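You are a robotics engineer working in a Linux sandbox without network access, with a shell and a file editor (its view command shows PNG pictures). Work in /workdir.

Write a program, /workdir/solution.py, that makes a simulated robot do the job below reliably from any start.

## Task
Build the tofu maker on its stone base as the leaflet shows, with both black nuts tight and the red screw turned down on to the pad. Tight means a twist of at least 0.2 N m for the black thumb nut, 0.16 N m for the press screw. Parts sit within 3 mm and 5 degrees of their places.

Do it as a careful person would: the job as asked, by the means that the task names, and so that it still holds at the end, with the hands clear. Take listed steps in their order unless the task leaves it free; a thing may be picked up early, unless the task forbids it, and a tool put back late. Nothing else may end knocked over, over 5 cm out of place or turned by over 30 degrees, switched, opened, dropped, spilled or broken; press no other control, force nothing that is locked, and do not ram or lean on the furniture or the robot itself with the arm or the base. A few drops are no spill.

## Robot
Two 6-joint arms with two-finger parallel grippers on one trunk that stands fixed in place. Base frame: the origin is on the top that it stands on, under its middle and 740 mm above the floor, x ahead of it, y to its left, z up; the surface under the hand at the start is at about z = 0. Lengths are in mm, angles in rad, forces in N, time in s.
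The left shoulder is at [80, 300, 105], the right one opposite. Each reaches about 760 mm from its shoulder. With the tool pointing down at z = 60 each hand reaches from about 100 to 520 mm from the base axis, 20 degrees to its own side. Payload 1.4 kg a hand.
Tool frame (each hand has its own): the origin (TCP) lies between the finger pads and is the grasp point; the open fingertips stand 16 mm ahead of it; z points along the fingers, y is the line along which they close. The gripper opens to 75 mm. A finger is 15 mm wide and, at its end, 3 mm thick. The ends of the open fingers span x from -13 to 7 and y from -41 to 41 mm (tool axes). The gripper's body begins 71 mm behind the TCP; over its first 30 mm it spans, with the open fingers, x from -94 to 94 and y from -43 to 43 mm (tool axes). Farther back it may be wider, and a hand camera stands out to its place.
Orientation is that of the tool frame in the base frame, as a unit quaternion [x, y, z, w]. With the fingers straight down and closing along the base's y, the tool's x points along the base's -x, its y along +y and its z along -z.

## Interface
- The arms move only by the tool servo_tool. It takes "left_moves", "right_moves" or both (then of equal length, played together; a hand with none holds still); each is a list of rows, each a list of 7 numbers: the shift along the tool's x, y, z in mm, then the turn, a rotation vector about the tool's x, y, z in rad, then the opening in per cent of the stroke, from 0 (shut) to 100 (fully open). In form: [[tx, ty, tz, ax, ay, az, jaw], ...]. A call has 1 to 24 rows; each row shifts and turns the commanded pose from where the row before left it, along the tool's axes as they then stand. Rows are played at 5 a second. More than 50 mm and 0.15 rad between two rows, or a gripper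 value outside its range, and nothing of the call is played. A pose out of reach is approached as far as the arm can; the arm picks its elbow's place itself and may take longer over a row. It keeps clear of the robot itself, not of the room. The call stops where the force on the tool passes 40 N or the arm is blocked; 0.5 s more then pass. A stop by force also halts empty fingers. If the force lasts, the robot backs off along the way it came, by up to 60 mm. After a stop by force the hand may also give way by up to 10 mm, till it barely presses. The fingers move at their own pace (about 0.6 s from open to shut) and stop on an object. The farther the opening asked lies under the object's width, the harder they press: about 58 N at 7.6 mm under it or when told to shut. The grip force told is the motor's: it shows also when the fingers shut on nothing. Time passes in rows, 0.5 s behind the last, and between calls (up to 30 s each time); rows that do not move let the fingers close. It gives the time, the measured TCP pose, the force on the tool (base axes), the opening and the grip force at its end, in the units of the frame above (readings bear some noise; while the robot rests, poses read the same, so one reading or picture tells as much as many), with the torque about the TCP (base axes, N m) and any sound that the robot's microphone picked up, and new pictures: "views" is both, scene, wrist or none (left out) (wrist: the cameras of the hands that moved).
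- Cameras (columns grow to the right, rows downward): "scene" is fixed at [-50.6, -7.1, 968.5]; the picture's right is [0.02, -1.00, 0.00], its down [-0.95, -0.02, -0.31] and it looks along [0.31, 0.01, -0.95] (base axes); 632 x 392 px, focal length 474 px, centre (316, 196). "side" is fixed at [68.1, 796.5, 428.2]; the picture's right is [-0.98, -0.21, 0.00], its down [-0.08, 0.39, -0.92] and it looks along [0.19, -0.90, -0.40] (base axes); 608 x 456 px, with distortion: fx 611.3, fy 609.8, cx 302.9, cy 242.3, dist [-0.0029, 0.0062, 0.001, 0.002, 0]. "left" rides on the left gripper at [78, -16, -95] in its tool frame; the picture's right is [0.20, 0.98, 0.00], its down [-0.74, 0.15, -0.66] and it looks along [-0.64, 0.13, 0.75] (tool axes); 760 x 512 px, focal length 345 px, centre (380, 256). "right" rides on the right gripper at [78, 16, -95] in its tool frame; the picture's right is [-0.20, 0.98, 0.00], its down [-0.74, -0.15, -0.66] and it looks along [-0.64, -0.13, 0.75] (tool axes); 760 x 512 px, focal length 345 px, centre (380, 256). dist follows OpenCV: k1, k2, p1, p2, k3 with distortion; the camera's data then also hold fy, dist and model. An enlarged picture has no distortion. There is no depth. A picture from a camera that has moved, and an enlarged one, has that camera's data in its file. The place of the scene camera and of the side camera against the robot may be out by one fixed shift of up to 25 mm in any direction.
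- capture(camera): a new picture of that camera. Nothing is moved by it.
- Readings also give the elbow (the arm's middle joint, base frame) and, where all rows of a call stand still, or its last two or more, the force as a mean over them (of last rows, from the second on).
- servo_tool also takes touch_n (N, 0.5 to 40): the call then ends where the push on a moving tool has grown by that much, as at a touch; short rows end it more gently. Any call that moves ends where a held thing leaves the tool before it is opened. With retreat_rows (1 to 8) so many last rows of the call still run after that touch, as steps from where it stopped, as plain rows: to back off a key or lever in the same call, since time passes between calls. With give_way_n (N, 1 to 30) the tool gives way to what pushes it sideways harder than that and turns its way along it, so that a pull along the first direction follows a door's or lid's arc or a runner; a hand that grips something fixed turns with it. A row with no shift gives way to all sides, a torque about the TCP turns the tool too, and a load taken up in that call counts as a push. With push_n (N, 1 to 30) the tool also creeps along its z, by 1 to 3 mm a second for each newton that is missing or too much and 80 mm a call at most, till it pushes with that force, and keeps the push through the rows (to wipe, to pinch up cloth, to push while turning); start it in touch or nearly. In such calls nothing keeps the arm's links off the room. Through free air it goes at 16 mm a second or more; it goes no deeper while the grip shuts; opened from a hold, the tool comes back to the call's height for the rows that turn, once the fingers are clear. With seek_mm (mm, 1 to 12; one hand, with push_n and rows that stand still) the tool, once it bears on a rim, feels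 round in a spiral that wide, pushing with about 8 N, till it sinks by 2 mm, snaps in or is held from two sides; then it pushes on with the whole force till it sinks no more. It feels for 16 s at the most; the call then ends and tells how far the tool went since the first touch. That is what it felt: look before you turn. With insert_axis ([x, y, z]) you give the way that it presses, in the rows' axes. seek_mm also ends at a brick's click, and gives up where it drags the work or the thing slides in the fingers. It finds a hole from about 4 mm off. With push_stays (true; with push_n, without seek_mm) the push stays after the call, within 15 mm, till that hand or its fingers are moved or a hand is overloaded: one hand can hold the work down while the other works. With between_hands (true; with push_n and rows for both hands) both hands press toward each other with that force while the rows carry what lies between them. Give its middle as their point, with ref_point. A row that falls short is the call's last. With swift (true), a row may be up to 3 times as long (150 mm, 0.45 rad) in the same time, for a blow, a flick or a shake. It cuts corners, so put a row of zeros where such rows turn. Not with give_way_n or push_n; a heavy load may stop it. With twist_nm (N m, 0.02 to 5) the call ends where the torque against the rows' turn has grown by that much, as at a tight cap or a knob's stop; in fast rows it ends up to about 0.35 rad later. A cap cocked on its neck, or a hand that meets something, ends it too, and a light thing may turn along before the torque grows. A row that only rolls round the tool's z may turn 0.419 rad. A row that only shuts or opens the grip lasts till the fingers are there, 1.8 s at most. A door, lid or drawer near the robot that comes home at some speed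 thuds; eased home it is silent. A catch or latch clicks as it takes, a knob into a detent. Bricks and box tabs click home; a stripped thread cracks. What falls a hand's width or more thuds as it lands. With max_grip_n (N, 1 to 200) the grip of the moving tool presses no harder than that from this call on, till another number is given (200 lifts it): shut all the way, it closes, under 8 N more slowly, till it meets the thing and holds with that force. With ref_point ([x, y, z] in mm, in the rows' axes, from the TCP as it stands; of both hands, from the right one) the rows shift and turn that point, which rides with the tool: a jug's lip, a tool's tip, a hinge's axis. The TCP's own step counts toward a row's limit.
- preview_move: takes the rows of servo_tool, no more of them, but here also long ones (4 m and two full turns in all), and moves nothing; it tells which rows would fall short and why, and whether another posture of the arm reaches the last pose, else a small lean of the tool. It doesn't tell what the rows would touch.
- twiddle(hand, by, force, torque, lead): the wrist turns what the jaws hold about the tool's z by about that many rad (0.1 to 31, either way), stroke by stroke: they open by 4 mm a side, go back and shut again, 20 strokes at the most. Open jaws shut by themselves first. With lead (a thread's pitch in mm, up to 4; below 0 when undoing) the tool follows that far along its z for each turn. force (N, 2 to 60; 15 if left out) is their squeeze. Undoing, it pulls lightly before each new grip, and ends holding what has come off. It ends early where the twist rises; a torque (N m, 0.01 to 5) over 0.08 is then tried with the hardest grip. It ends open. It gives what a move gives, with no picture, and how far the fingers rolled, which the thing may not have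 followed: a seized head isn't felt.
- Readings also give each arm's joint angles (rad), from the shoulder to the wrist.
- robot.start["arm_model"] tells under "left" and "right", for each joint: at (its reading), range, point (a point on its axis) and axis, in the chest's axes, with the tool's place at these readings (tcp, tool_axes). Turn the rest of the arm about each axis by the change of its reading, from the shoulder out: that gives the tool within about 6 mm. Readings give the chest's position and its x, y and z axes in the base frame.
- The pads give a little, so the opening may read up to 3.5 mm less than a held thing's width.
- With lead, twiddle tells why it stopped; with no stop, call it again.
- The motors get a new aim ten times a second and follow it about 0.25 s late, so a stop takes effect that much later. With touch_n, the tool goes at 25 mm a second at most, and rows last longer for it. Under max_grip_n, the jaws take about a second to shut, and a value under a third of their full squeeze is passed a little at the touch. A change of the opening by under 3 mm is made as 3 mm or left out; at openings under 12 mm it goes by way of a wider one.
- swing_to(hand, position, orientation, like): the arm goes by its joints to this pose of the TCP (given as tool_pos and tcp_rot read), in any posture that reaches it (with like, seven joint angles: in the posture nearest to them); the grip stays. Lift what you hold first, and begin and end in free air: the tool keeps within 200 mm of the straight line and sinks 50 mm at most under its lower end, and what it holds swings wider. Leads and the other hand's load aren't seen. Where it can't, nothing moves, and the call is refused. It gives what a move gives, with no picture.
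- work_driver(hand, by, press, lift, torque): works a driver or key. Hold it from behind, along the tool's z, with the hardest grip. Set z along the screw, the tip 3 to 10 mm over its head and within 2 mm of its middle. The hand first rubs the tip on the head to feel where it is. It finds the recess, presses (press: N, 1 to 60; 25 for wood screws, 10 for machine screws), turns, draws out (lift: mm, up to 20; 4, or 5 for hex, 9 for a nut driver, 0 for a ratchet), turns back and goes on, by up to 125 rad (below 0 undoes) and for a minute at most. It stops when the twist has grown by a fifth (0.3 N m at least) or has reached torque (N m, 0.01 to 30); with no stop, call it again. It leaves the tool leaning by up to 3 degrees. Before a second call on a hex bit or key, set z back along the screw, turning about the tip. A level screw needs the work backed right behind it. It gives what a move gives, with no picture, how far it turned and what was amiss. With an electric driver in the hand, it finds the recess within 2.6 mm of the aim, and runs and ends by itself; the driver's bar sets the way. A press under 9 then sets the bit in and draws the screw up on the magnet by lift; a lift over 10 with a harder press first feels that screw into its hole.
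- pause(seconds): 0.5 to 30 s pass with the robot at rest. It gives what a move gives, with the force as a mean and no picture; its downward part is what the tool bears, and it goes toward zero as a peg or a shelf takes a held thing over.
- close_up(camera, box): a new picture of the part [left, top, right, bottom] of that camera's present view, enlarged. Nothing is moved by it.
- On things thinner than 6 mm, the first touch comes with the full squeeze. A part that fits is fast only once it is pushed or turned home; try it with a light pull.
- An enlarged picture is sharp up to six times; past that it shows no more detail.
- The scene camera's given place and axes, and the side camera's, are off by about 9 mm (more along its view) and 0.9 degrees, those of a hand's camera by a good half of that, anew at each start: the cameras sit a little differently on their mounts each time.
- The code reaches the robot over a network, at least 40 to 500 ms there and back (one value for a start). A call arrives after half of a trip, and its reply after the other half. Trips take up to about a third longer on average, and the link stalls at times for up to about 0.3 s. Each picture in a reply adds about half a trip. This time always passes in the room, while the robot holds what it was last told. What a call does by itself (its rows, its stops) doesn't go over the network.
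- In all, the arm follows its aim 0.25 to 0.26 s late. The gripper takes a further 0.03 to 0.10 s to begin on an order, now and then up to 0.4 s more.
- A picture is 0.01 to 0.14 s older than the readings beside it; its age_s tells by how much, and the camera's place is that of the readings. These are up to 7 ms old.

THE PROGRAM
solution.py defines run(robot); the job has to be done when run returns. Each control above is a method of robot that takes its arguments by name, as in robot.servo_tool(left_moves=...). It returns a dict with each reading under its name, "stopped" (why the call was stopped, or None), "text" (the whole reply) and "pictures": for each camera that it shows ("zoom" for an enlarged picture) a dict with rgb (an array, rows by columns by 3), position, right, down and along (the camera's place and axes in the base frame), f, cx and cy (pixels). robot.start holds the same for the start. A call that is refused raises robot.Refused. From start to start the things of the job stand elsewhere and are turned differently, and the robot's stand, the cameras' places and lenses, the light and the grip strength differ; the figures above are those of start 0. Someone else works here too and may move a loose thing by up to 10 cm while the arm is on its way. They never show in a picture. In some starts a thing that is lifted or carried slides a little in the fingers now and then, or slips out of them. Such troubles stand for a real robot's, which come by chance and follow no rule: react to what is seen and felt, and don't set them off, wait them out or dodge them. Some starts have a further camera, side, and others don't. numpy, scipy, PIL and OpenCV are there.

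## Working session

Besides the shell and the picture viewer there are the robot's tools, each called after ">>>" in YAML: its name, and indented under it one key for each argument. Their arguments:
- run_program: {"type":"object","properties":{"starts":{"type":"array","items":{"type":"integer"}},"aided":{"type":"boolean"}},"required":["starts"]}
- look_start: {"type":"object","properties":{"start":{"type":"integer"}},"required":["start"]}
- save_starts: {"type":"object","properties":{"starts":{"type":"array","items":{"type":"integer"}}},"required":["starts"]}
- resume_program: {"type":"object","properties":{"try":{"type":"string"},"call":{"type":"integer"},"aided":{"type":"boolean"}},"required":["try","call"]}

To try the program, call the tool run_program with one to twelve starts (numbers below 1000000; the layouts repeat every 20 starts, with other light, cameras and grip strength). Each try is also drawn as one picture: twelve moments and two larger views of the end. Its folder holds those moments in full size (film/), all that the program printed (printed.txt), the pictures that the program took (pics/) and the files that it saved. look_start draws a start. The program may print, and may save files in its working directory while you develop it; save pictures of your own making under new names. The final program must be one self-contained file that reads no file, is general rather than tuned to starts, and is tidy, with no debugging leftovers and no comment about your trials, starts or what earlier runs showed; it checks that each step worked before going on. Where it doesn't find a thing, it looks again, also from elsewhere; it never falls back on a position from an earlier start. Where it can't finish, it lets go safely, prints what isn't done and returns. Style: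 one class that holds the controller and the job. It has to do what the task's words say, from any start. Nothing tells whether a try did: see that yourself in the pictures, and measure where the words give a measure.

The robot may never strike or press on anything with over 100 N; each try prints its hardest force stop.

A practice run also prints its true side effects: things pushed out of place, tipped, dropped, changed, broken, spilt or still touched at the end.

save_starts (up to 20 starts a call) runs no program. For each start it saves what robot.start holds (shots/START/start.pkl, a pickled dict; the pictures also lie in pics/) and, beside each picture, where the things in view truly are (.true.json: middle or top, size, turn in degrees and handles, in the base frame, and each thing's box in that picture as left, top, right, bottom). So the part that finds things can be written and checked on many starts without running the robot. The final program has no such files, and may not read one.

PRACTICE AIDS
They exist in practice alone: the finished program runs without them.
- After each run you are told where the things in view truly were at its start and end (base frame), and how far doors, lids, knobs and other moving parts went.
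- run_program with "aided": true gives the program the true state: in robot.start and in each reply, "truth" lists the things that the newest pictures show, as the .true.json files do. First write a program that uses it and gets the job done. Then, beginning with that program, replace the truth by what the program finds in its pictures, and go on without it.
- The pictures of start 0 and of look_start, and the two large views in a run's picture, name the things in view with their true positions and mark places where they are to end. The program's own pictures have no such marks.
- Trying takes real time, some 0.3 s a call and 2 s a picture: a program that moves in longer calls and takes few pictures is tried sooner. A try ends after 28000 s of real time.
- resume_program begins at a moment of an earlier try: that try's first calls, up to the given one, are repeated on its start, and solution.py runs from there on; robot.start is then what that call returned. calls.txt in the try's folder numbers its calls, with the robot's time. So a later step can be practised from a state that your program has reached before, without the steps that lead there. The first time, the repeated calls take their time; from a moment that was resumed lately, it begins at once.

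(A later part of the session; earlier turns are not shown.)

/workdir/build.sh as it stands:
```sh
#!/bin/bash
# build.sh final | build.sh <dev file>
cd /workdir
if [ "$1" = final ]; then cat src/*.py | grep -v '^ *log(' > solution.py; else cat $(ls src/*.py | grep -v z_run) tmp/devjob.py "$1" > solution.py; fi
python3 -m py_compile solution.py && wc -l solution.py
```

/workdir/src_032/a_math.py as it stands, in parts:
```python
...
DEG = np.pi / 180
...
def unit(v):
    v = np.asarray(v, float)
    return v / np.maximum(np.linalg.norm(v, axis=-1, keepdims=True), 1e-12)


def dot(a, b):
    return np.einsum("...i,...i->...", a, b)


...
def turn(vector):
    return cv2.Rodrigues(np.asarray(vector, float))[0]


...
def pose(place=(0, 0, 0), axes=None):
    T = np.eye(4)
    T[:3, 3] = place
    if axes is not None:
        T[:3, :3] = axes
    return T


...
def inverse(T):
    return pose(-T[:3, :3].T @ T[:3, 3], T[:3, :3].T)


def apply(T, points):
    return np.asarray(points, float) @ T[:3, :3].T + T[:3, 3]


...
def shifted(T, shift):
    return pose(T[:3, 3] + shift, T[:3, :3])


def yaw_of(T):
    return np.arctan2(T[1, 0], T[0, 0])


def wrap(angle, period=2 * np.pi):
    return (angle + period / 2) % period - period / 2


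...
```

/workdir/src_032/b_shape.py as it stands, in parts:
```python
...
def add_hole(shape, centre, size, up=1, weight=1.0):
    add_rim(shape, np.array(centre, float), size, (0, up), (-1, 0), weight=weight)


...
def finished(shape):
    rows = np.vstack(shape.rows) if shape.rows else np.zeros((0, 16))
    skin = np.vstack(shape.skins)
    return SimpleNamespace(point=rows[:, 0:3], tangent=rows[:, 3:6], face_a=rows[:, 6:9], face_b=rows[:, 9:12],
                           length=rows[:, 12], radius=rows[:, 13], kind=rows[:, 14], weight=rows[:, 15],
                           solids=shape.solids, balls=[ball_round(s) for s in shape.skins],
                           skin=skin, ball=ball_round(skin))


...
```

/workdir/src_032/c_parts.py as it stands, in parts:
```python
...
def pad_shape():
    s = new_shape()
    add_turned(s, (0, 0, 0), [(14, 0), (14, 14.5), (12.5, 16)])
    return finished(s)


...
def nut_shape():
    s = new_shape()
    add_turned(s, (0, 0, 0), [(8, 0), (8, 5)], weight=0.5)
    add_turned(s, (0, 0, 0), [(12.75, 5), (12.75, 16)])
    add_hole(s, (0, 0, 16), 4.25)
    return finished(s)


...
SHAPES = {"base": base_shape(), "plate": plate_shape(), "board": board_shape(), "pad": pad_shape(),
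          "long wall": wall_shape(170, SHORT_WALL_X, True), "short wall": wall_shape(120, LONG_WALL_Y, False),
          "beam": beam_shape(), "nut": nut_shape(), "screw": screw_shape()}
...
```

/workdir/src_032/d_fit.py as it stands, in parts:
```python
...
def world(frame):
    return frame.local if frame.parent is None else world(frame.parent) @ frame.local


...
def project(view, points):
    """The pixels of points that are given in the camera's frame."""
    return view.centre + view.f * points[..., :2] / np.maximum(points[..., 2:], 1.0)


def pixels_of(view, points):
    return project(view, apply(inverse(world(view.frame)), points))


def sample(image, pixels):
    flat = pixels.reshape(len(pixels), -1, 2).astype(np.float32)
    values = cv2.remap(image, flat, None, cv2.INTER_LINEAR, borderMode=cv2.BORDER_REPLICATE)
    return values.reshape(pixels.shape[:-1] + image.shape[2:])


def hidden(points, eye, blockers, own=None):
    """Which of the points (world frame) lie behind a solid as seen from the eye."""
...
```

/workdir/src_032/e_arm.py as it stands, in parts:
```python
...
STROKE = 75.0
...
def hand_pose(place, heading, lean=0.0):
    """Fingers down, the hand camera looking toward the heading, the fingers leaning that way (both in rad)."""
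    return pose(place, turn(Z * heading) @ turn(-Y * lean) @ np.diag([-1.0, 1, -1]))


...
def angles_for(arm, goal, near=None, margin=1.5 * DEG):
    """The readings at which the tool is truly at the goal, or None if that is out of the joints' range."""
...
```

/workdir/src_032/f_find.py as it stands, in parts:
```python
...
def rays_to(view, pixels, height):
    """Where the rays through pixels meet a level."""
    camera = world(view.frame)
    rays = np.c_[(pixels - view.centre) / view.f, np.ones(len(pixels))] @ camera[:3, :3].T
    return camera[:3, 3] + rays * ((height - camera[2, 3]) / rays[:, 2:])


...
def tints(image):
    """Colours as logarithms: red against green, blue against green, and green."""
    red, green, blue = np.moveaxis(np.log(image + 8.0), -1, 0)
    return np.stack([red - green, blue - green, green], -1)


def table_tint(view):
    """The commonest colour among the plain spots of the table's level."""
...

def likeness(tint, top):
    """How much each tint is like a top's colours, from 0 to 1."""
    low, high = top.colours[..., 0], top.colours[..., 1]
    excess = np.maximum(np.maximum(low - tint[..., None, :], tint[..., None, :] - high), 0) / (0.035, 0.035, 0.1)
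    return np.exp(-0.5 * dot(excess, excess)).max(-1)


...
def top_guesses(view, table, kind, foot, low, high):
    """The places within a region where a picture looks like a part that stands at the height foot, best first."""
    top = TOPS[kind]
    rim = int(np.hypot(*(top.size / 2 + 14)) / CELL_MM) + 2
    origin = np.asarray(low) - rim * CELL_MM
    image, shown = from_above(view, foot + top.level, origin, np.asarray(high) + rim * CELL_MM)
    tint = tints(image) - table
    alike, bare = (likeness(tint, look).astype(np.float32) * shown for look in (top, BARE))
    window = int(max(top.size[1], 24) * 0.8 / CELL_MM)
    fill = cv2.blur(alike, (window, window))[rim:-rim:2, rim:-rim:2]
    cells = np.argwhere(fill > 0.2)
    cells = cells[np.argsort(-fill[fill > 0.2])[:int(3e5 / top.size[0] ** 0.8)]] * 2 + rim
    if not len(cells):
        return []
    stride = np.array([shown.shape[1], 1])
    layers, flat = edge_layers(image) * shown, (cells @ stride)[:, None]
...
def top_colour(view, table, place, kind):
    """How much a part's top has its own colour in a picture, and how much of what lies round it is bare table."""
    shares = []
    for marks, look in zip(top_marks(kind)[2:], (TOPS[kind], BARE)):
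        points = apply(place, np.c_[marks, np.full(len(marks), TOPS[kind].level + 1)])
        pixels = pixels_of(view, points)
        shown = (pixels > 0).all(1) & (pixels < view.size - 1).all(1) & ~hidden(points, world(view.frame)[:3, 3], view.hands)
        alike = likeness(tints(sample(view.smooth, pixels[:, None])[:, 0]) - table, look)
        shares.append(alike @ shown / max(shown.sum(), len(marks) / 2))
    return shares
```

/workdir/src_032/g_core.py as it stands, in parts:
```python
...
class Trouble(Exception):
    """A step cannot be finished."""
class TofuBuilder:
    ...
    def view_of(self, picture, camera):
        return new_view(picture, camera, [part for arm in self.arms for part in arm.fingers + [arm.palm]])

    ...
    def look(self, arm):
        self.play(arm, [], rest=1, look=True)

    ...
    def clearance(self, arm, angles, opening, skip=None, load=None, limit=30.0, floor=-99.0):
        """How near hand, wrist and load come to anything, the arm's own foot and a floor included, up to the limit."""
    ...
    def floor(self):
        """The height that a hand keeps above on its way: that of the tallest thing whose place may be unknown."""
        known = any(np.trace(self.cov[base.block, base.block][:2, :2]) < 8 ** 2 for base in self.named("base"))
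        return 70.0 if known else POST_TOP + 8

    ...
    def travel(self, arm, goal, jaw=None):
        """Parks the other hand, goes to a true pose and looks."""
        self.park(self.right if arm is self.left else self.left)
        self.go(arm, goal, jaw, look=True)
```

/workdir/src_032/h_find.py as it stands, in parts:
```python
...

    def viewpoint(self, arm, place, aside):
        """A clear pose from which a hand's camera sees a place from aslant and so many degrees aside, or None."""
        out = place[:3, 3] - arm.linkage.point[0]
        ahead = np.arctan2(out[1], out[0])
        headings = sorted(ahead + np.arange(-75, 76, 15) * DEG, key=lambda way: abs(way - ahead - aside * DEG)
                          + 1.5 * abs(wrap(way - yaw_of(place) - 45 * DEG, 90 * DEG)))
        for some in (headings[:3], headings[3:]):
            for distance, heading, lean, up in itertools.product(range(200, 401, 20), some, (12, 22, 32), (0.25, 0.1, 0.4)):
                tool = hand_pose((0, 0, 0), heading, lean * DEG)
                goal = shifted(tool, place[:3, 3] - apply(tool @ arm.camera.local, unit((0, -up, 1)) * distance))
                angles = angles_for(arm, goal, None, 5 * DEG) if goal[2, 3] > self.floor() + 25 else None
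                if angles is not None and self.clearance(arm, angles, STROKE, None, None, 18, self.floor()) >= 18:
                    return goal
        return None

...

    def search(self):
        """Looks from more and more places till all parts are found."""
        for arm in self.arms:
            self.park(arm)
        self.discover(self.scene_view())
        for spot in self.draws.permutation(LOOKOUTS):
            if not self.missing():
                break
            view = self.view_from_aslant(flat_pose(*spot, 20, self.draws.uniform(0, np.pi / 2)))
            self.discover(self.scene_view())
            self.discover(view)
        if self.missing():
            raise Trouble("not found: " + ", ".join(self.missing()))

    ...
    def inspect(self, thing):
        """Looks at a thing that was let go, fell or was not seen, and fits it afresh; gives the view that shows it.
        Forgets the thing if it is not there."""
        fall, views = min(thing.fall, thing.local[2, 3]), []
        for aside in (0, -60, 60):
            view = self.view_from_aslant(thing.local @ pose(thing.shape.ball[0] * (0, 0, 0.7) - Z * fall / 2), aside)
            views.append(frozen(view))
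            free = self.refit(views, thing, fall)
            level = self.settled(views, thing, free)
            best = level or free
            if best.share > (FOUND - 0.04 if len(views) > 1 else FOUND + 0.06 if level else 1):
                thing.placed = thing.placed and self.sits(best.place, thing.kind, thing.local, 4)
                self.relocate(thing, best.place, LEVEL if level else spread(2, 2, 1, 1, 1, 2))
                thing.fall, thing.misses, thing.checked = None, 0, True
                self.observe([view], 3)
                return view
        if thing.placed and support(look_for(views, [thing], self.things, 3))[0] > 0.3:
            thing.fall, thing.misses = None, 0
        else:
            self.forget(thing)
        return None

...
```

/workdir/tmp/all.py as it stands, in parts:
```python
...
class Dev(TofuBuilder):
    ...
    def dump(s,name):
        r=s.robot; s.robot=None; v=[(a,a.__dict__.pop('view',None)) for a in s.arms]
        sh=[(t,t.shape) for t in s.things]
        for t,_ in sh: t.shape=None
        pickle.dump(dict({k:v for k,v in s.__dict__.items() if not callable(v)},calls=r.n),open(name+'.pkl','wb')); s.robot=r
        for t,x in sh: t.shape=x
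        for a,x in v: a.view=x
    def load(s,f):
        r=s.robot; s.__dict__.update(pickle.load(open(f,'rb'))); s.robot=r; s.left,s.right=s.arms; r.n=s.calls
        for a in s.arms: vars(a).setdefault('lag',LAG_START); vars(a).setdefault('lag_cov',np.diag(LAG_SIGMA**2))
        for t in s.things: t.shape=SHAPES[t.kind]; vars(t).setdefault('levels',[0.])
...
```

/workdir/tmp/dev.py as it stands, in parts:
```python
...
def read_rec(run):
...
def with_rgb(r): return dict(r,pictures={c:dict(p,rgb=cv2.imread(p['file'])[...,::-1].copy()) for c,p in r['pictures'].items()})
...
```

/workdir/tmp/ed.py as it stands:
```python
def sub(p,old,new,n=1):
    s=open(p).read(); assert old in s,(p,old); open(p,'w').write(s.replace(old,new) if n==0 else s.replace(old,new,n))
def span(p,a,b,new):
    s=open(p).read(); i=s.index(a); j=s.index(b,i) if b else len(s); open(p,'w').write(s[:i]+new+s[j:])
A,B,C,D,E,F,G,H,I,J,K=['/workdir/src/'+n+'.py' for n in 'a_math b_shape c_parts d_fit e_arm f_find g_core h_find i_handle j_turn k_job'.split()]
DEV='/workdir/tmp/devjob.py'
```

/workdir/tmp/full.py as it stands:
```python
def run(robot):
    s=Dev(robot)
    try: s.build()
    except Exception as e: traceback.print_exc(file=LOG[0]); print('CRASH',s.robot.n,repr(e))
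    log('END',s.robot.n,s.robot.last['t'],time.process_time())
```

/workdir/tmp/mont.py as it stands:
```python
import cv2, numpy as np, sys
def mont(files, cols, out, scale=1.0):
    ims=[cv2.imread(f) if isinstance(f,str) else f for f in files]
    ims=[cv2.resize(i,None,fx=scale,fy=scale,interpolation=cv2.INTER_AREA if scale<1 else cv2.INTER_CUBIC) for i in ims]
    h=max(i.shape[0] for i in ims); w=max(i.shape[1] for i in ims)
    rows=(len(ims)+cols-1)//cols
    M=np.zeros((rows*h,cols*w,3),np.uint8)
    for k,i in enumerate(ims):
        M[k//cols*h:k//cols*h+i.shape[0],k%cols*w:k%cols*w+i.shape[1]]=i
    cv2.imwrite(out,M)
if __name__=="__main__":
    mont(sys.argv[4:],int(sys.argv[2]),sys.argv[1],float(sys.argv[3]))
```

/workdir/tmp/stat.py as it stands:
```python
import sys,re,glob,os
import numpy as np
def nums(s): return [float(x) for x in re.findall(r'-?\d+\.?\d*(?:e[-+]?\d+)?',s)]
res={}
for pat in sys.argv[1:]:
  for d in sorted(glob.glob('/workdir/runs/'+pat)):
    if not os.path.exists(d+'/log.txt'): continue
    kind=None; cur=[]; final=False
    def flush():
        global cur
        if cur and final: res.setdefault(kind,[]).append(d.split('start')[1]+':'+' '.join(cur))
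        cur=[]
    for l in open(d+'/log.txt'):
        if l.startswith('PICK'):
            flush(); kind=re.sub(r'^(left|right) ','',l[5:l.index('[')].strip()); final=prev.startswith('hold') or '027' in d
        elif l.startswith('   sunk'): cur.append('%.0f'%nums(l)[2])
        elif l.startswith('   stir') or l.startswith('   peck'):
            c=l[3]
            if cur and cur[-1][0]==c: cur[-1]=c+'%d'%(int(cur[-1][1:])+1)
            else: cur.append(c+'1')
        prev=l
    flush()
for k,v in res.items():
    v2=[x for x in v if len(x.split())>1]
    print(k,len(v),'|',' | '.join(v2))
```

```bash
cd /workdir && for k in 123 135 138; do echo == $k; n=$(grep -n "does not sit" runs/032_start$k/log.txt | head -1 | cut -d: -f1); sed -n "$((n-32)),$((n+12))p" runs/032_start$k/log.txt | grep -v "^#" | cut -c1-170; done
```

```text
== 123
  #106 held long wall 0.79 op 11.0 grip 59.4 [ 0.1 -0.  -0.1  0.2  0.2  0. ] (1 2 0) 
  #106 t=271.0 cpu0.3 seen B57(3 1 0) Bm82(2 1 -0) Bd73(1 1 -0) L82(3 1 0) S77(2 0 0) Pd76(2 0 -0)
  #109 held long wall 0.81 op 11.0 grip 59.5 [ 0.1 -0.  -0.1 -0.   0.  -0. ] (3 1 1) 
  #109 t=281.6 cpu0.3 seen B62(3 1 0) Bm92(2 1 -0) Bd80(2 1 -0) P91(3 2 0) L76(3 1 0)
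  #110 held long wall 0.81 op 11.0 grip 58.7 [ 0.  -0.  -0.1 -0.   0.   0. ] (3 2 0) 
  #110 t=283.3 cpu0.2 seen B61(3 1 0) Bm93(2 1 -0) Bd81(2 1 -0) P93(3 2 0) L76(3 1 0)
  #117 held long wall 0.73 op 11.0 grip 59.0 [-0.   0.   0.  -0.2 -1.5 -0.2] (3 0 -0 tilt3) 
  #117 t=293.6 cpu0.3 seen B62(2 1 0) Bm94(2 1 -0) Bd82(2 1 -0) P93(3 1 0) L78(3 1 0)
   sunk [-0.1  1.1  3.5  1.4 -0.3  0.2] [ 0.7 -2.2  8.1]
  #122 t=305.5 cpu0.4 seen B77(2 1 0) Bm95(2 1 -0) P91(3 1 -0) L83(3 1 -0) L73! S90(3 0 0) S79(2 -0 0) N86(3 1 -0)
INSPECT long wall 0.86 100 [-0.4  0.4 -0.1  1.1  0.1 -0.3] [0.86]
  level 0.59 [ 0.   0.   3.9  2.5 -0.2  0. ]
  #123 t=308.2 cpu0.4 seen B76(2 1 0) Bm94(2 1 -0) P93(3 1 -0) L76(3 1 -0) L73! S84(2 0 0) S74(2 0 0) Pd87(2 -0 -0) N82(2 1 -0)
INSPECT long wall 0.86 190 [-0.4  0.5 -0.   1.1  0.  -0.3] [0.86]
  level 0.51 [ 0.   0.   4.   2.6 -0.2  0. ]
  #123 t=308.2 cpu0.3 seen B76(2 1 0) Bm95(2 1 -0) P93(3 1 -0) L76(3 1 -0) L86(3 1 -0 tilt3) S84(2 0 0) S75(2 0 0) Pd87(2 -0 -0) N82(2 1 -0)
SET long wall [ 0.3  2.4  3.5  2.7 -0.2  0.6]
TROUBLE 123 the long wall does not sit in its place
INSTALL long wall call 123 t 308.2 cpu 68
hold long wall 3.0 [-20.   0.  53.] -10 30
PICK left long wall [372.3 130.   35.7]
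  #124 t=315.9 cpu0.4 seen B76(2 1 0) Bm92(2 1 -0) Bd86(2 1 -0) P93(3 1 -0) L81(3 1 -0) L80(3 1 -0 tilt3)
  #125 t=318.4 cpu0.4 seen B76(2 1 0) Bm93(2 1 -0) Bd85(2 1 -0) P93(3 1 -0) L83(3 1 -0) L77(3 1 -0 tilt3)
  #126 t=320.8 cpu0.3 seen B76(2 1 0) Bm94(2 1 -0) Bd83(2 1 -0) P94(3 1 -0) L78(3 1 -0) L75(3 1 -0 tilt3)
  #128 held long wall 0.79 op 11.0 grip 59.4 [-0.2 -0.1  0.4 -0.3 -0.  -0. ] (3 1 0 tilt3) 
  #128 t=325.1 cpu0.3 seen B64(2 1 0) Bm91(2 1 -0) Bd86(2 1 -0) P88(3 1 -0) L81(3 1 -0)
== 135
  #116 held long wall 0.81 op 11.2 grip 50.2 [ 0.   0.   0.1 -0.  -0.2 -0. ] (2 1 -1) 
  #116 t=292.0 cpu0.5 seen B64(1 1 -0) Bm89(1 1 -0) Bd78(1 1 -0) P93(0 0 0) L76(1 0 -0) Sc40!
   sunk [-0.3 -0.4  7.9 -0.  -0.1 -0.2] [-1.8 -1.2  3.3]
   stir 4.0 [0. 0.] [-1.   3.9] [-1.8  3.5  6.8  0.6  0.  -0.4] [ 2.1 -1.1  3.3]
   stir 4.0 [0. 0.] [-3.9 -1. ] [-1.8  2.4  5.9  0.7 -0.3 -0.1] [-0.8  0.2  2.2]
   stir 4.0 [0. 0.] [ 1.  -3.9] [-0.7  2.4  5.3  1.3  0.6  0.3] [-3.8  0.8  0.4]
   stir 4.0 [0. 0.] [3.9 1. ] [-0.2  3.1  5.7  0.7  0.9 -0. ] [ 1.4 -2.3  3.6]
  #121 held long wall 0.83 op 11.2 grip 50.2 [-0.   0.   0.  -0.  -0.7 -0. ] (1 1 -0 tilt2) 
  #121 t=301.6 cpu0.5 seen B62(1 1 -0) Bm89(1 1 -0) Bd81(1 1 -0) P91(0 0 0) L75(1 0 -0) Sc26!
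   stir 5.5 [ 1.5 -3.7] [0.2 1.6] [-1.2  1.5  4.9  0.3  0.8 -0.3] [ 3.9 -1.2  3.8]
   stir 5.5 [ 1.5 -3.7] [-3.8 -5. ] [-1.7  1.6  3.4  1.1 -0.1 -0. ] [-2.   1.8 -0.5]
  #126 held long wall 0.75 op 11.2 grip 49.9 [ 0.1  0.   0.1  0.  -1.8 -0.1] (1 1 1 tilt3) 
  #126 t=310.3 cpu0.5 seen B62(0 1 -0) Bm88(1 1 -0) Bd80(1 1 -0) P93(0 0 0) L76(1 0 -0) Sc24!
   sunk [-0.8  2.9  3.7  2.  -0.   0.1] [-1.7 -1.4  6.4]
  #133 t=324.3 cpu0.5 seen B79(0 0 0) Bm92(0 0 -0) P92(0 0 0) L83(1 0 -0) L75! S80(1 -1 -0) S87(2 -1 -0) N86(1 1 -0) N85(0 0 -0)
INSPECT long wall 0.83 106 [ 0.7  1.1 -1.7  2.3 -0.5 -0.1] [0.83, 0.42]
  level 0.60 [ 0.   0.   4.2  2.6 -0.1  0. ]
  #134 t=327.1 cpu0.5 seen B74(0 0 0) Bm91(0 0 -0) Bd81(1 1 -0) P95(-0 0 0) L76(1 0 -0) L75! S79(1 -1 -0) S82(2 -1 -0) N86(1 0 -0)
INSPECT long wall 0.83 199 [ 0.7  1.1 -1.9  2.3 -0.4 -0.1] [0.83, 0.83]
  level 0.53 [ 0.   0.   4.1  2.6 -0.1  0. ]
  #134 t=327.1 cpu0.4 seen B75(0 0 0) Bm90(0 0 -0) Bd85(1 0 -0) P91(-0 0 0) L76(1 1 -0) L83(0 1 0 tilt3) S79(1 -1 -0) S83(2 -1 -0) N86(1 0 -0)
SET long wall [-0.5  4.3  4.   2.6 -0.3  0.4]
TROUBLE 134 the long wall does not sit in its place
INSTALL long wall call 134 t 327.1 cpu 73
hold long wall 3.9 [-20.   0.  53.] 35 30
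PICK left long wall [370.3 139.5  36.1]
  #135 t=331.8 cpu0.4 seen B79(0 0 0) Bm94(0 0 -0) Bd89(1 1 -0) P94(0 -0 0) L81(1 1 -0) L78(0 1 0 tilt3) S76(1 -0 0) S69(2 -1 -0) Pd86(0 -1 -0) N84(1 1 -0)
  #136 t=334.3 cpu0.5 seen B81(0 1 0) Bm95(0 0 -0) P94(-0 -0 0) L79(1 1 -0) L77(0 1 0 tilt3) S68(1 -0 0) S82(1 -1 -0) Pd83(0 -1 -0) N69(1 1 -0)
  #137 t=336.9 cpu0.4 seen B81(0 0 -0) Bm95(0 0 -0) P91(0 -0 0) L85(1 1 -0) L74(0 1 0 tilt3) S56(1 -0 0) S82(1 -1 -0)
  #139 held long wall 0.82 op 11.2 grip 50.0 [ 0.2  0.3 -0.   0.1  0.2  0. ] (0 0 -1 tilt3) 
  #139 t=341.2 cpu0.3 seen B70(0 1 0) Bm96(0 0 -0) P91(1 -0 0) L81(1 1 -0) S74(1 -0 0) S84(1 -1 -0) Pd86(0 -1 -0)
== 138
  #67 held long wall 0.74 op 11.1 grip 55.3 [ 0.  -0.1 -0.1 -0.  -0.1  0. ] (2 1 1 tilt1) 
  #67 t=168.3 cpu0.4 seen B55(4 0 -1) Bm94(3 0 -0) Bd64(2 1 -0) P75(3 1 0) Pd83(1 0 -0)
  #68 held long wall 0.76 op 11.1 grip 55.1 [-0.  -0.  -0.   0.  -0.1  0. ] (3 1 2 tilt1) 
  #68 t=170.2 cpu0.4 seen B65(4 0 -0) Bm94(3 0 -0) Bd53(2 1 -0) P76(3 1 0) Pd81(1 0 -0)
  #69 held long wall 0.80 op 11.1 grip 54.7 [ 0. -0. -0.  0. -0.  0.] (3 1 1 tilt1) 
  #69 t=171.8 cpu0.3 seen B65(3 1 -0) Bm94(3 0 -0) Bd70(2 1 -0) P83(3 1 0) Pd83(1 0 -0)
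  #76 held long wall 0.81 op 11.1 grip 54.9 [-0.4  0.  -0.4 -0.1  1.4 -0.1] (3 1 1 tilt3) 
  #76 t=181.2 cpu0.4 seen B69(3 1 -0) Bm93(2 1 -0) Bd70(2 1 0) P83(3 1 0) Pd84(2 0 -0)
   sunk [-0.1 -0.3  4.1  1.3 -0.3  0.1] [-0.2 -3.9  9.1]
  #81 t=190.2 cpu0.5 seen B73(3 1 -0) Bm91(2 0 -0) P90(2 1 0) L81! L50(2 0 0) S69(2 -0 0) S59(1 -0 -0) Pd82(2 0 -0) N83(2 0 -0) N88(2 0 -0)
INSPECT long wall 0.82 127 [ 0.1  1.3 -1.1  1.   0.2  0.1] [0.82, 0.82]
  level 0.54 [0.  0.  3.8 2.4 0.2 0. ]
  #82 t=192.9 cpu0.5 seen B72(3 1 -0) Bm92(2 0 -0) Bd76(2 1 -0) P86(2 1 0) L81! L52(2 0 0) S77(2 -0 0) S69(1 0 -0) Pd83(2 0 -0) N78(2 0 -0) N87(2 -0 -0)
INSPECT long wall 0.80 235 [ 0.1  1.3 -1.1  1.1  0.2  0.2] [0.8, 0.79]
  level 0.57 [0.  0.  3.8 2.5 0.2 0. ]
  #82 t=192.9 cpu0.5 seen B72(3 1 -0) Bm92(2 0 -0) Bd77(2 1 -0) P86(2 1 0) L78(3 1 0 tilt3) L52(2 0 0) S77(2 -0 0) S70(1 0 -0) Pd83(2 0 -0) N80(3 0 -0) N86(3 0 -0)
SET long wall [0.4 1.  3.3 2.4 0.1 0.2]
TROUBLE 82 the long wall does not sit in its place
INSTALL long wall call 82 t 192.9 cpu 50
hold long wall 2.0 [ 0.  0. 53.] 10 30
PICK left long wall [301.7 139.   35.6]
  #83 t=198.0 cpu0.7 seen B74(3 1 -0) Bm95(2 0 -0) Bd77(2 1 -0) P89(2 1 0) L77(3 1 0 tilt3) L23! S70(2 -0 0) S64(1 0 -0) Pd82(2 0 -0)
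  #84 t=200.7 cpu0.9 seen B73(3 1 -0) Bm90(3 0 -0) Bd71(2 1 -0) P83(3 1 0) L75(3 1 0 tilt3) L7! S49(2 -0 0) S49(1 0 -0) Pd84(1 0 -0)
  #85 t=203.5 cpu0.4 seen B70(3 1 -0) Bm94(3 0 -0) Bd71(2 1 -0) P85(2 1 0) L82(3 1 0 tilt3) S62(2 -0 0) Pd88(1 0 -0)
  #87 held long wall 0.74 op 11.1 grip 54.6 [-0.2 -0.1 -0.2 -0.3 -0.1 -0.1] (3 0 1 tilt3) 
  #87 t=207.6 cpu0.2 seen B59(3 1 -0) Bm90(2 0 -0) Bd60(2 1 -0) P75(3 1 0) Pd83(1 0 -0)
```

```bash
cd /workdir
cat > tmp/col.py <<'EOF'
from dev import *
import random
out={}
rng=np.random.default_rng(0)
for run in sorted(glob.glob('/workdir/runs/03[02]_start*')):
    name=os.path.basename(run); rec=read_rec(name)
    for f in sorted(glob.glob(run+'/s0*.pkl')):
        n=int(f[-8:-4])
        r=rec[n][2]
        if not isinstance(r,dict) or not r['pictures']: continue
        cam=list(r['pictures'])[0]
        if cam not in('left','right'): continue
        SAVE[0]=False
        s=Dev.__new__(Dev); s.robot=SimpleNamespace(n=0); s.load(f)
        arm=s.left if cam=='left' else s.right
        view=s.view_of(with_rgb(r)['pictures'][cam],arm.camera)
        table=table_tint(view)
        if table is None: continue
        eye=world(view.frame)[:3,3]
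        for t in s.things:
            if t.parent is not None or t.share<0.55: continue
            # rays through interior points
            lo,hi=t.shape.skin.min(0),t.shape.skin.max(0)
            p=rng.uniform(lo,hi,(400,3))
            ins=np.zeros(len(p),bool)
            for pl in t.shape.solids: ins|=(p@pl[:,:3].T+pl[:,3]).max(1)<-1.5
            p=apply(t.local,p[ins])[:100]
            px=pixels_of(view,p)
            ok=(px>2).all(1)&(px<view.size-3).all(1)&~hidden(p,eye,[o for o in s.things if o is not t]+view.hands+s.holders)
            if ok.sum()>5: out.setdefault(t.kind,[]).append(tints(sample(view.smooth,px[ok][:,None])[:,0])-table)
        p=np.c_[rng.uniform((100,-340),(470,400),(300,2)),np.zeros(300)]; px=pixels_of(view,p)
        ok=(px>2).all(1)&(px<view.size-3).all(1)&~hidden(p+Z,eye,s.things+view.hands+s.holders)&(apply(inverse(world(view.frame)),p)[:,2]>30)
        if ok.sum()>5: out.setdefault('table',[]).append(tints(sample(view.smooth,px[ok][:,None])[:,0])-table)
pickle.dump(out,open('/workdir/tmp/col.pkl','wb'))
np.set_printoptions(precision=2)
for k,v in out.items():
    a=np.vstack(v); print(k,len(v),*[np.percentile(a[:,i],[3,15,50,85,97]) for i in range(3)])
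EOF
cd tmp && OMP_NUM_THREADS=1 timeout 550 python3 col.py
```

```text
base 221 [0.03 0.05 0.06 0.1  0.17] [-0.06  0.    0.07  0.09  0.11] [-1.49 -0.97 -0.48 -0.23 -0.12]
beam 233 [0.16 0.26 0.36 0.41 0.47] [-0.31 -0.2  -0.14 -0.09 -0.05] [-1.66 -1.32 -0.71 -0.55 -0.45]
plate 108 [-0.02  0.04  0.1   0.14  0.2 ] [-0.14 -0.07 -0.01  0.04  0.11] [-1.02 -0.46  0.03  0.33  0.39]
long wall 421 [0.17 0.21 0.26 0.3  0.35] [-0.44 -0.37 -0.31 -0.23 -0.17] [-1.41 -1.04 -0.79 -0.16  0.13]
short wall 454 [0.28 0.32 0.37 0.42 0.47] [-0.53 -0.45 -0.37 -0.28 -0.23] [-1.72 -1.41 -0.86 -0.47 -0.13]
nut 352 [0.   0.04 0.06 0.1  0.16] [-0.09 -0.02  0.05  0.09  0.11] [-2.21 -1.58 -1.14 -0.9  -0.73]
table 289 [-0.01 -0.01  0.    0.01  0.02] [-0.03 -0.01  0.    0.01  0.02] [-0.46 -0.08 -0.    0.04  0.09]
screw 52 [0.43 0.68 0.95 1.1  1.19] [-0.19 -0.13 -0.05  0.    0.03] [-1.82 -1.62 -1.19 -0.59 -0.32]
board 143 [0.18 0.21 0.25 0.32 0.37] [-0.47 -0.38 -0.27 -0.2  -0.17] [-1.4  -1.15 -0.66 -0.17  0.11]
pad 151 [0.17 0.21 0.28 0.38 0.43] [-0.97 -0.82 -0.63 -0.54 -0.44] [-1.84 -1.32 -0.57 -0.25  0.03]
```

```bash
cd /workdir && python3 tmp/stat.py '032_*' '030_*' | cut -c1-900; grep -h "sunk" runs/03[02]_*/log.txt | wc -l; for k in 121 122 126; do n=$(grep -n "screw is not seen" runs/032_start$k/log.txt | head -1 | cut -d: -f1); sed -n "$((n-4)),$((n+6))p" runs/032_start$k/log.txt | grep -v "^#" | cut -c1-200; done; cat tmp/mont.py
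```

```text
plate 22 | 
long wall 46 | 121:10 s2 2 | 122:14 s4 -0 | 123:11 s3 6 s9 -1 | 124:7 s8 2 | 124:8 s2 1 | 125:13 s11 1 | 125:8 s9 0 | 132:10 s9 2 | 132:7 s9 -1 | 133:14 s2 2 | 133:7 s5 0 | 135:8 s6 4 | 135:7 s8 6 s8 7 s5 0 | 138:6 s5 1 | 80:8 s9 1 | 80:7 s5 -0 | 81:8 s6 0 | 83:8 s2 -0 | 85:8 s5 0 | 86:13 s3 1 | 86:6 s5 -0 | 87:8 s5 -0 | 87:8 s9 -0 | 90:8 s9 0 | 91:7 s9 -0
short wall 42 | 122:28 s2 12 s2 1 | 124:12 s2 4 | 135:12 s1 2 | 80:29 s2 3 | 81:12 s2 3 | 83:28 s2 4 | 85:28 s2 2 | 86:28 s1 -0 | 88:30 s4 30 s1 2 | 89:12 s4 4 | 91:30 s4 4
board 21 | 122:9 s5 0 | 123:12 s1 -0 | 138:12 s5 1 | 86:12 s5 -0
pad 20 | 
beam 20 | 122:11 s1 0 | 124:21 s2 0 | 132:14 s2 5 s1 0 | 83:19 s2 1
nut 40 | 126:14 s5 7 | 132:14 s2 8 | 135:14 s5 7 | 80:14 s1 8 | 81:14 s2 8
screw 20 | 132:33 s2 13 | 80:35 s20 18 s1 10 | 81:31 s1 8 | 83:34 s9 9 | 86:34 s4 24 s1 18 s1 9 | 87:34 s6 10 | 90:22 s2 10 | 91:34 s9 10
396
PICK left screw [368.4 339.8   5.4]
  #501 t=1332.5 cpu0.4 seen B67(2 1 -0) Bm81(2 0 0) Bd70(3 1 -0) L78(2 0 0) L85(2 1 0) S63(2 1 0) Sc55(3 -0 -1) Pd57(2 1 -0) N74(2 1 -0)
TROUBLE 501 the screw is not seen where it was
  #502 t=1335.4 cpu0.3 seen B62(2 1 -0) Bm86(2 0 -0) Bd79(3 1 -0) L78(2 0 0) L81(2 1 0) S85(2 1 -0) Sc55! N84(2 1 -0)
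INSPECT screw 0.63 50 [ 0.4  0.1 -1.6 -0.   1.  -0.7] [0.63, 0.63]
  level 0.44 [ 0.   0.   3.9 -1.1  1.1  0. ]
  #503 t=1337.3 cpu0.2 seen B62(2 1 -0) Bm85(2 0 -0) Bd79(3 1 -0) L79(2 0 0) L82(2 1 0) S86(2 1 -0) Sc55! N88(2 1 -0)
  #573 t=1362.2 cpu0.4 seen B64(2 0 -0) Bm73(1 -0 0) Bd58(1 0 0) L81(1 1 0) L83(1 -0 -0) S65(1 1 0) Sc60(2 0 -1) N83(1 -0 -0) Pd68(2 0 0)
  #574 t=1364.5 cpu0.3 seen B60(2 0 -0) Bm61(1 -0 0) Bd69(1 0 0) L83(1 1 0) L85(1 -0 -0) S64(1 1 0) Sc53(2 0 -1) Pd69(2 0 0)
TROUBLE 574 the screw is not seen where it was
  #576 t=1368.0 cpu0.3 seen B59(2 0 -0) Bm78(1 -0 0) Bd80(1 1 0) L77(1 1 -0) L69(1 0 -0) S83(1 1 0) Sc53! N85(1 1 -0)
INSPECT screw 0.65 55 [ 0.   0.7 -0.7  0.2  0.2 -0.6] [0.65, 0.65]
  #577 t=1369.7 cpu0.2 seen B58(2 0 -0) Bm77(1 -0 0) Bd78(1 1 0) L77(1 1 0) L71(1 0 -0) S80(1 1 0) Sc53! N83(1 0 -0)
  #527 t=1564.4 cpu0.3 seen B66(2 0 -0) Bm64(2 -0 0) Bd63(2 1 0) L65(2 0 0) S62(2 0 0) Sc62(3 1 -0)
  #528 t=1566.9 cpu0.3 seen B66(2 0 -0) Bm75(3 -0 0) Bd72(2 1 0) L59(2 0 0) S58(2 0 0) Sc55(3 1 -0)
TROUBLE 528 the screw is not seen where it was
  #530 t=1572.4 cpu0.2 seen B56(2 0 -0) Bm87(3 -0 0) Bd71(3 1 0) L61(2 0 0) S65(2 0 0) Sc55!
INSPECT screw 0.66 50 [ 1.   1.4 -1.1  0.  -0.4 -0.2] [0.66, 0.66]
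  #531 t=1577.4 cpu0.2 seen B56(2 0 -0) Bm82(3 -0 0) Bd76(3 1 0) L59(2 0 -0) S67(2 0 0) Sc55!
import cv2, numpy as np, sys
def mont(files, cols, out, scale=1.0):
    ims=[cv2.imread(f) if isinstance(f,str) else f for f in files]
    ims=[cv2.resize(i,None,fx=scale,fy=scale,interpolation=cv2.INTER_AREA if scale<1 else cv2.INTER_CUBIC) for i in ims]
    h=max(i.shape[0] for i in ims); w=max(i.shape[1] for i in ims)
    rows=(len(ims)+cols-1)//cols
    M=np.zeros((rows*h,cols*w,3),np.uint8)
    for k,i in enumerate(ims):
        M[k//cols*h:k//cols*h+i.shape[0],k%cols*w:k%cols*w+i.shape[1]]=i
    cv2.imwrite(out,M)
if __name__=="__main__":
    mont(sys.argv[4:],int(sys.argv[2]),sys.argv[1],float(sys.argv[3]))
```

```bash
cd /workdir/tmp && cat > e1.py <<'EOF'
from ed import *
sub(B,"solids=shape.solids, balls=","solids=shape.solids, skins=shape.skins, balls=")
sub(C,"""[(14, 0), (14, 14.5), (12.5, 16)])
""","""[(14, 0), (14, 14.5), (12.5, 16)])
    add_hole(s, (0, 0, 0), 4.5, -1, 2.0)
""")
sub(C,"""    add_hole(s, (0, 0, 16), 4.25)
""","""    add_hole(s, (0, 0, 16), 4.25)
    add_hole(s, (0, 0, 0), 4.25, -1)
""")
sub(F,'''def likeness(tint, top):
    """How much each tint is like a top's colours, from 0 to 1."""
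    low, high = top.colours[..., 0], top.colours[..., 1]''','''def likeness(tint, colours):
    """How much each tint is like one of some colours, from 0 to 1."""
    low, high = np.moveaxis(np.array(colours), -1, 0)''')
sub(F,"likeness(tint, look).astype","likeness(tint, look.colours).astype")
sub(F,"[:, 0]) - table, look)","[:, 0]) - table, look.colours)")
open(F,'a').write('''

# ---------------------------------------------------------------- finding a part however it lies

SIDES = [turn(axis * angle * DEG) for axis, angle in ((X, 0), (X, 90), (X, -90), (Y, 90), (Y, -90), (X, 180))]

# Each part's colour on all of its faces, in the light or in the shade.
SHADED_WOOD = ((0.12, 0.35), (-0.45, -0.14), (-1.4, 0.4))
COATS = {"base": ((0.04, 0.14), (0.0, 0.12), (-1.3, -0.1)), "beam": ((0.24, 0.46), (-0.24, -0.04), (-1.7, -0.2)),
         "board": SHADED_WOOD, "plate": ((-0.04, 0.15), (-0.03, 0.2), (0.15, 0.7)), "long wall": SHADED_WOOD,
         "short wall": ((0.24, 0.46), (-0.52, -0.18), (-1.7, 0.2)), "screw": ((0.45, 1.3), (-0.18, 0.12), (-1.9, 0.1)),
         "pad": ((0.1, 0.43), (-1.0, -0.45), (-1.9, 0.4)), "nut": ((0.0, 0.14), (-0.05, 0.12), (-2.4, -0.8))}


def covered(view, body):
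    """Which pixels of a view a body covers."""
    mask = np.zeros(view.rgb.shape[:2], np.uint8)
    for skin in body.shape.skins:
        points = apply(inverse(world(view.frame)) @ world(body), skin)
        pixels = project(view, points[points[:, 2] > 10]).round().astype(np.int32)
        if len(pixels) > 2:
            cv2.fillConvexPoly(mask, cv2.convexHull(pixels), 1)
    return cv2.dilate(mask, np.ones((5, 5))) > 0


def colour_evidence(view, kind, known):
    """For each pixel, how much its colour speaks for or against a part that is not among the known things."""
    table, eye = table_tint(view), world(view.frame)[:3, 3]
    if table is None:
        return np.zeros(view.rgb.shape[:2], np.float32)
    alike = likeness(tints(view.smooth) - table, [COATS[kind]]).astype(np.float32)
    news, free = alike.copy(), np.ones_like(alike)
    for body in sorted(known, key=lambda body: world(body)[2, 3]) + view.hands:
        mask = covered(view, body)
        if mask.any():
            news[mask], free[mask] = alike[mask] * (body in known) * max(1 - 1.5 * alike[mask].mean(), 0), 0
    window = int(5 * SHAPES[kind].ball[1] * view.f / eye[2])
    evidence = news - cv2.blur(news, (window, window)) - 0.5 * free * (1 - alike)
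    evidence[[0, -1]] = evidence[:, [0, -1]] = 0
    return evidence


def inner_points(shape, draws, count):
    points = draws.uniform(shape.skin.min(0), shape.skin.max(0), (40 * count, 3))
    inside = np.any([(points @ planes[:, :3].T + planes[:, 3]).max(1) < 0 for planes in shape.solids], axis=0)
    return points[inside][:count]


def colour_score(views, points):
    """How much of the views' evidence each of many clouds of points covers."""
    total = 0
    for view in views:
        local = apply(inverse(world(view.frame)), points)
        pixels = project(view, local)
        u, v = np.moveaxis(pixels - pixels.mean(1, keepdims=True), -1, 0)
        area = np.sqrt(np.abs(dot(u, u) * dot(v, v) - dot(u, v) ** 2)) * (local[:, 0, 2] / view.f) ** 2
        total = total + sample(view.evidence, pixels).mean(1) * area / points.shape[1]
    return total / len(views)


def likely_poses(views, shape, region, draws, count):
    """A few poses, drawn at random within a region and bred on, in which a shape covers the views' evidence."""
    middle, size = shape.ball
    inner = inner_points(shape, draws, 80) - middle

    def best_of(turns, centres):
        points = inner @ np.swapaxes(turns, 1, 2) + centres[:, None]
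        low = points[..., 2].min(1)
        return colour_score(views, points) * np.exp(-low / 300 + np.minimum(low, 0) / 8)

    pixels = np.argwhere(views[-1].evidence > 0.3)[:, ::-1]
    spots = rays_to(views[-1], pixels, draws.exponential(30, (len(pixels), 1)))
    spots = spots[(spots[:, :2] > region[0]).all(1) & (spots[:, :2] < region[1]).all(1)]
    if not len(spots):
        return []
    yaws, tilts = draws.uniform(0, 2 * np.pi, (6000, 1)) * Z, draws.normal(size=(6000, 3)) * draws.exponential(0.15, (6000, 1))
    turns = (Rotation.from_rotvec(yaws) * Rotation.from_rotvec(tilts)).as_matrix() @ draws.choice(SIDES, 6000)
    centres = draws.choice(spots, 6000) - np.einsum("nij,nj->ni", turns, draws.choice(inner, 6000))
    order = np.argsort(-best_of(turns, centres))
    for flock, jitter in zip((300, 200, 150, 100, 100, 100, 100, 100, 100, 100), np.geomspace(0.3, 0.03, 10)):
        turns, centres = (np.repeat(values[order[:flock]], 20, axis=0) for values in (turns, centres))
        steps = draws.normal(size=(flock * 20, 6)) * jitter * np.tile(np.linspace(0, 1.5, 20), flock)[:, None]
        turns, centres = Rotation.from_rotvec(steps[:, 3:]).as_matrix() @ turns, centres + steps[:, :3] * min(size, 50)
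        scores = best_of(turns, centres)
        order = scores.reshape(flock, 20).argmax(1) + 20 * np.arange(flock)
        order = order[np.argsort(-scores[order])]
    picks = []
    for k in order:
        if len(picks) < count and all(np.linalg.norm(centres[k] - centres[j]) > 0.3 * size or turns[k, :, 2] @ turns[j, :, 2] < 0.9
                                      or size > 50 and abs(turns[k, :, 0] @ turns[j, :, 0]) < 0.98 for j in picks):
            picks.append(k)
    return [pose(centres[k] - turns[k] @ middle, turns[k]) for k in picks]
''')
sub(F,"* (body in known) *","* (body.margin < 1) *")
span(H,"    def viewpoint(self","    def search(self",'''    def viewpoints(self, arm, place, earlier):
        """Poses from which a hand's camera sees a place from aslant, each with a cost. That is higher from afar, along
        the place's axes, and from the side of an earlier view."""
        target = place[:3, 3]
        out, used = target - arm.linkage.point[0], [unit(world(view.frame)[:3, 3] - target) for view in earlier]
        for veer, lean, side, up in itertools.product(np.arange(-75, 76, 15) * DEG, (12, 22, 32), (0, -0.5, 0.5), (0.25, 0.1, 0.4)):
            tool = hand_pose((0, 0, 0), np.arctan2(out[1], out[0]) + veer, lean * DEG)
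            camera = tool @ arm.camera.local
            back = camera[:3, :3] @ -unit((side, -up, 1))
            cost = (abs(veer) + 1.5 * abs(wrap(yaw_of(tool) - yaw_of(place) - 45 * DEG, 90 * DEG)) + lean / 200 + 2 * abs(side)
                    + 0.2 * abs(up - 0.25) + sum(5 * max(0.9 - np.linalg.norm(back - way), 0) for way in used))
            for distance in range(200, 401, 20):
                goal = shifted(tool, target + back * distance - camera[:3, 3])
                if goal[2, 3] > self.floor() + 25:
                    yield cost + distance / 60 + 3 * ((arm is self.left) != (target[1] > -100)), arm, goal

    def view_from_aslant(self, place, earlier=()):
        """Looks at a place, if it can be with the hand on its side of the table; gives the view."""
        options = [option for arm in self.arms for option in self.viewpoints(arm, place, earlier)]
        for _, arm, goal in sorted(options, key=lambda option: option[0]):
            angles = angles_for(arm, goal, None, 5 * DEG)
            if angles is not None and self.clearance(arm, angles, STROKE, None, None, 18, self.floor()) >= 18:
                self.travel(arm, goal, 45)
                return arm.view
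        raise Trouble("no hand can get a view of a place")

''')
sub(H,"""        for aside in (0, -60, 60):
            view = self.view_from_aslant(thing.local @ pose(thing.shape.ball[0] * (0, 0, 0.7) - Z * fall / 2), aside)""",
"""        while len(views) < 3:
            view = self.view_from_aslant(shifted(thing.local @ pose(thing.shape.ball[0] * 0.7), -Z * fall / 2), views)""")
EOF
python3 e1.py && cd .. && ./build.sh tmp/full.py && python3 tmp/mont.py tmp/m.png 2 0.8 runs/032_start138/pics/$(ls runs/032_start138/pics | sort -n | grep -A0 "" | awk -F_ '{print}' | tail -1) runs/032_start138/o0305.jpg runs/032_start127/o0024.jpg runs/032_start138/o0302.jpg
```

```text
2225 solution.py
```

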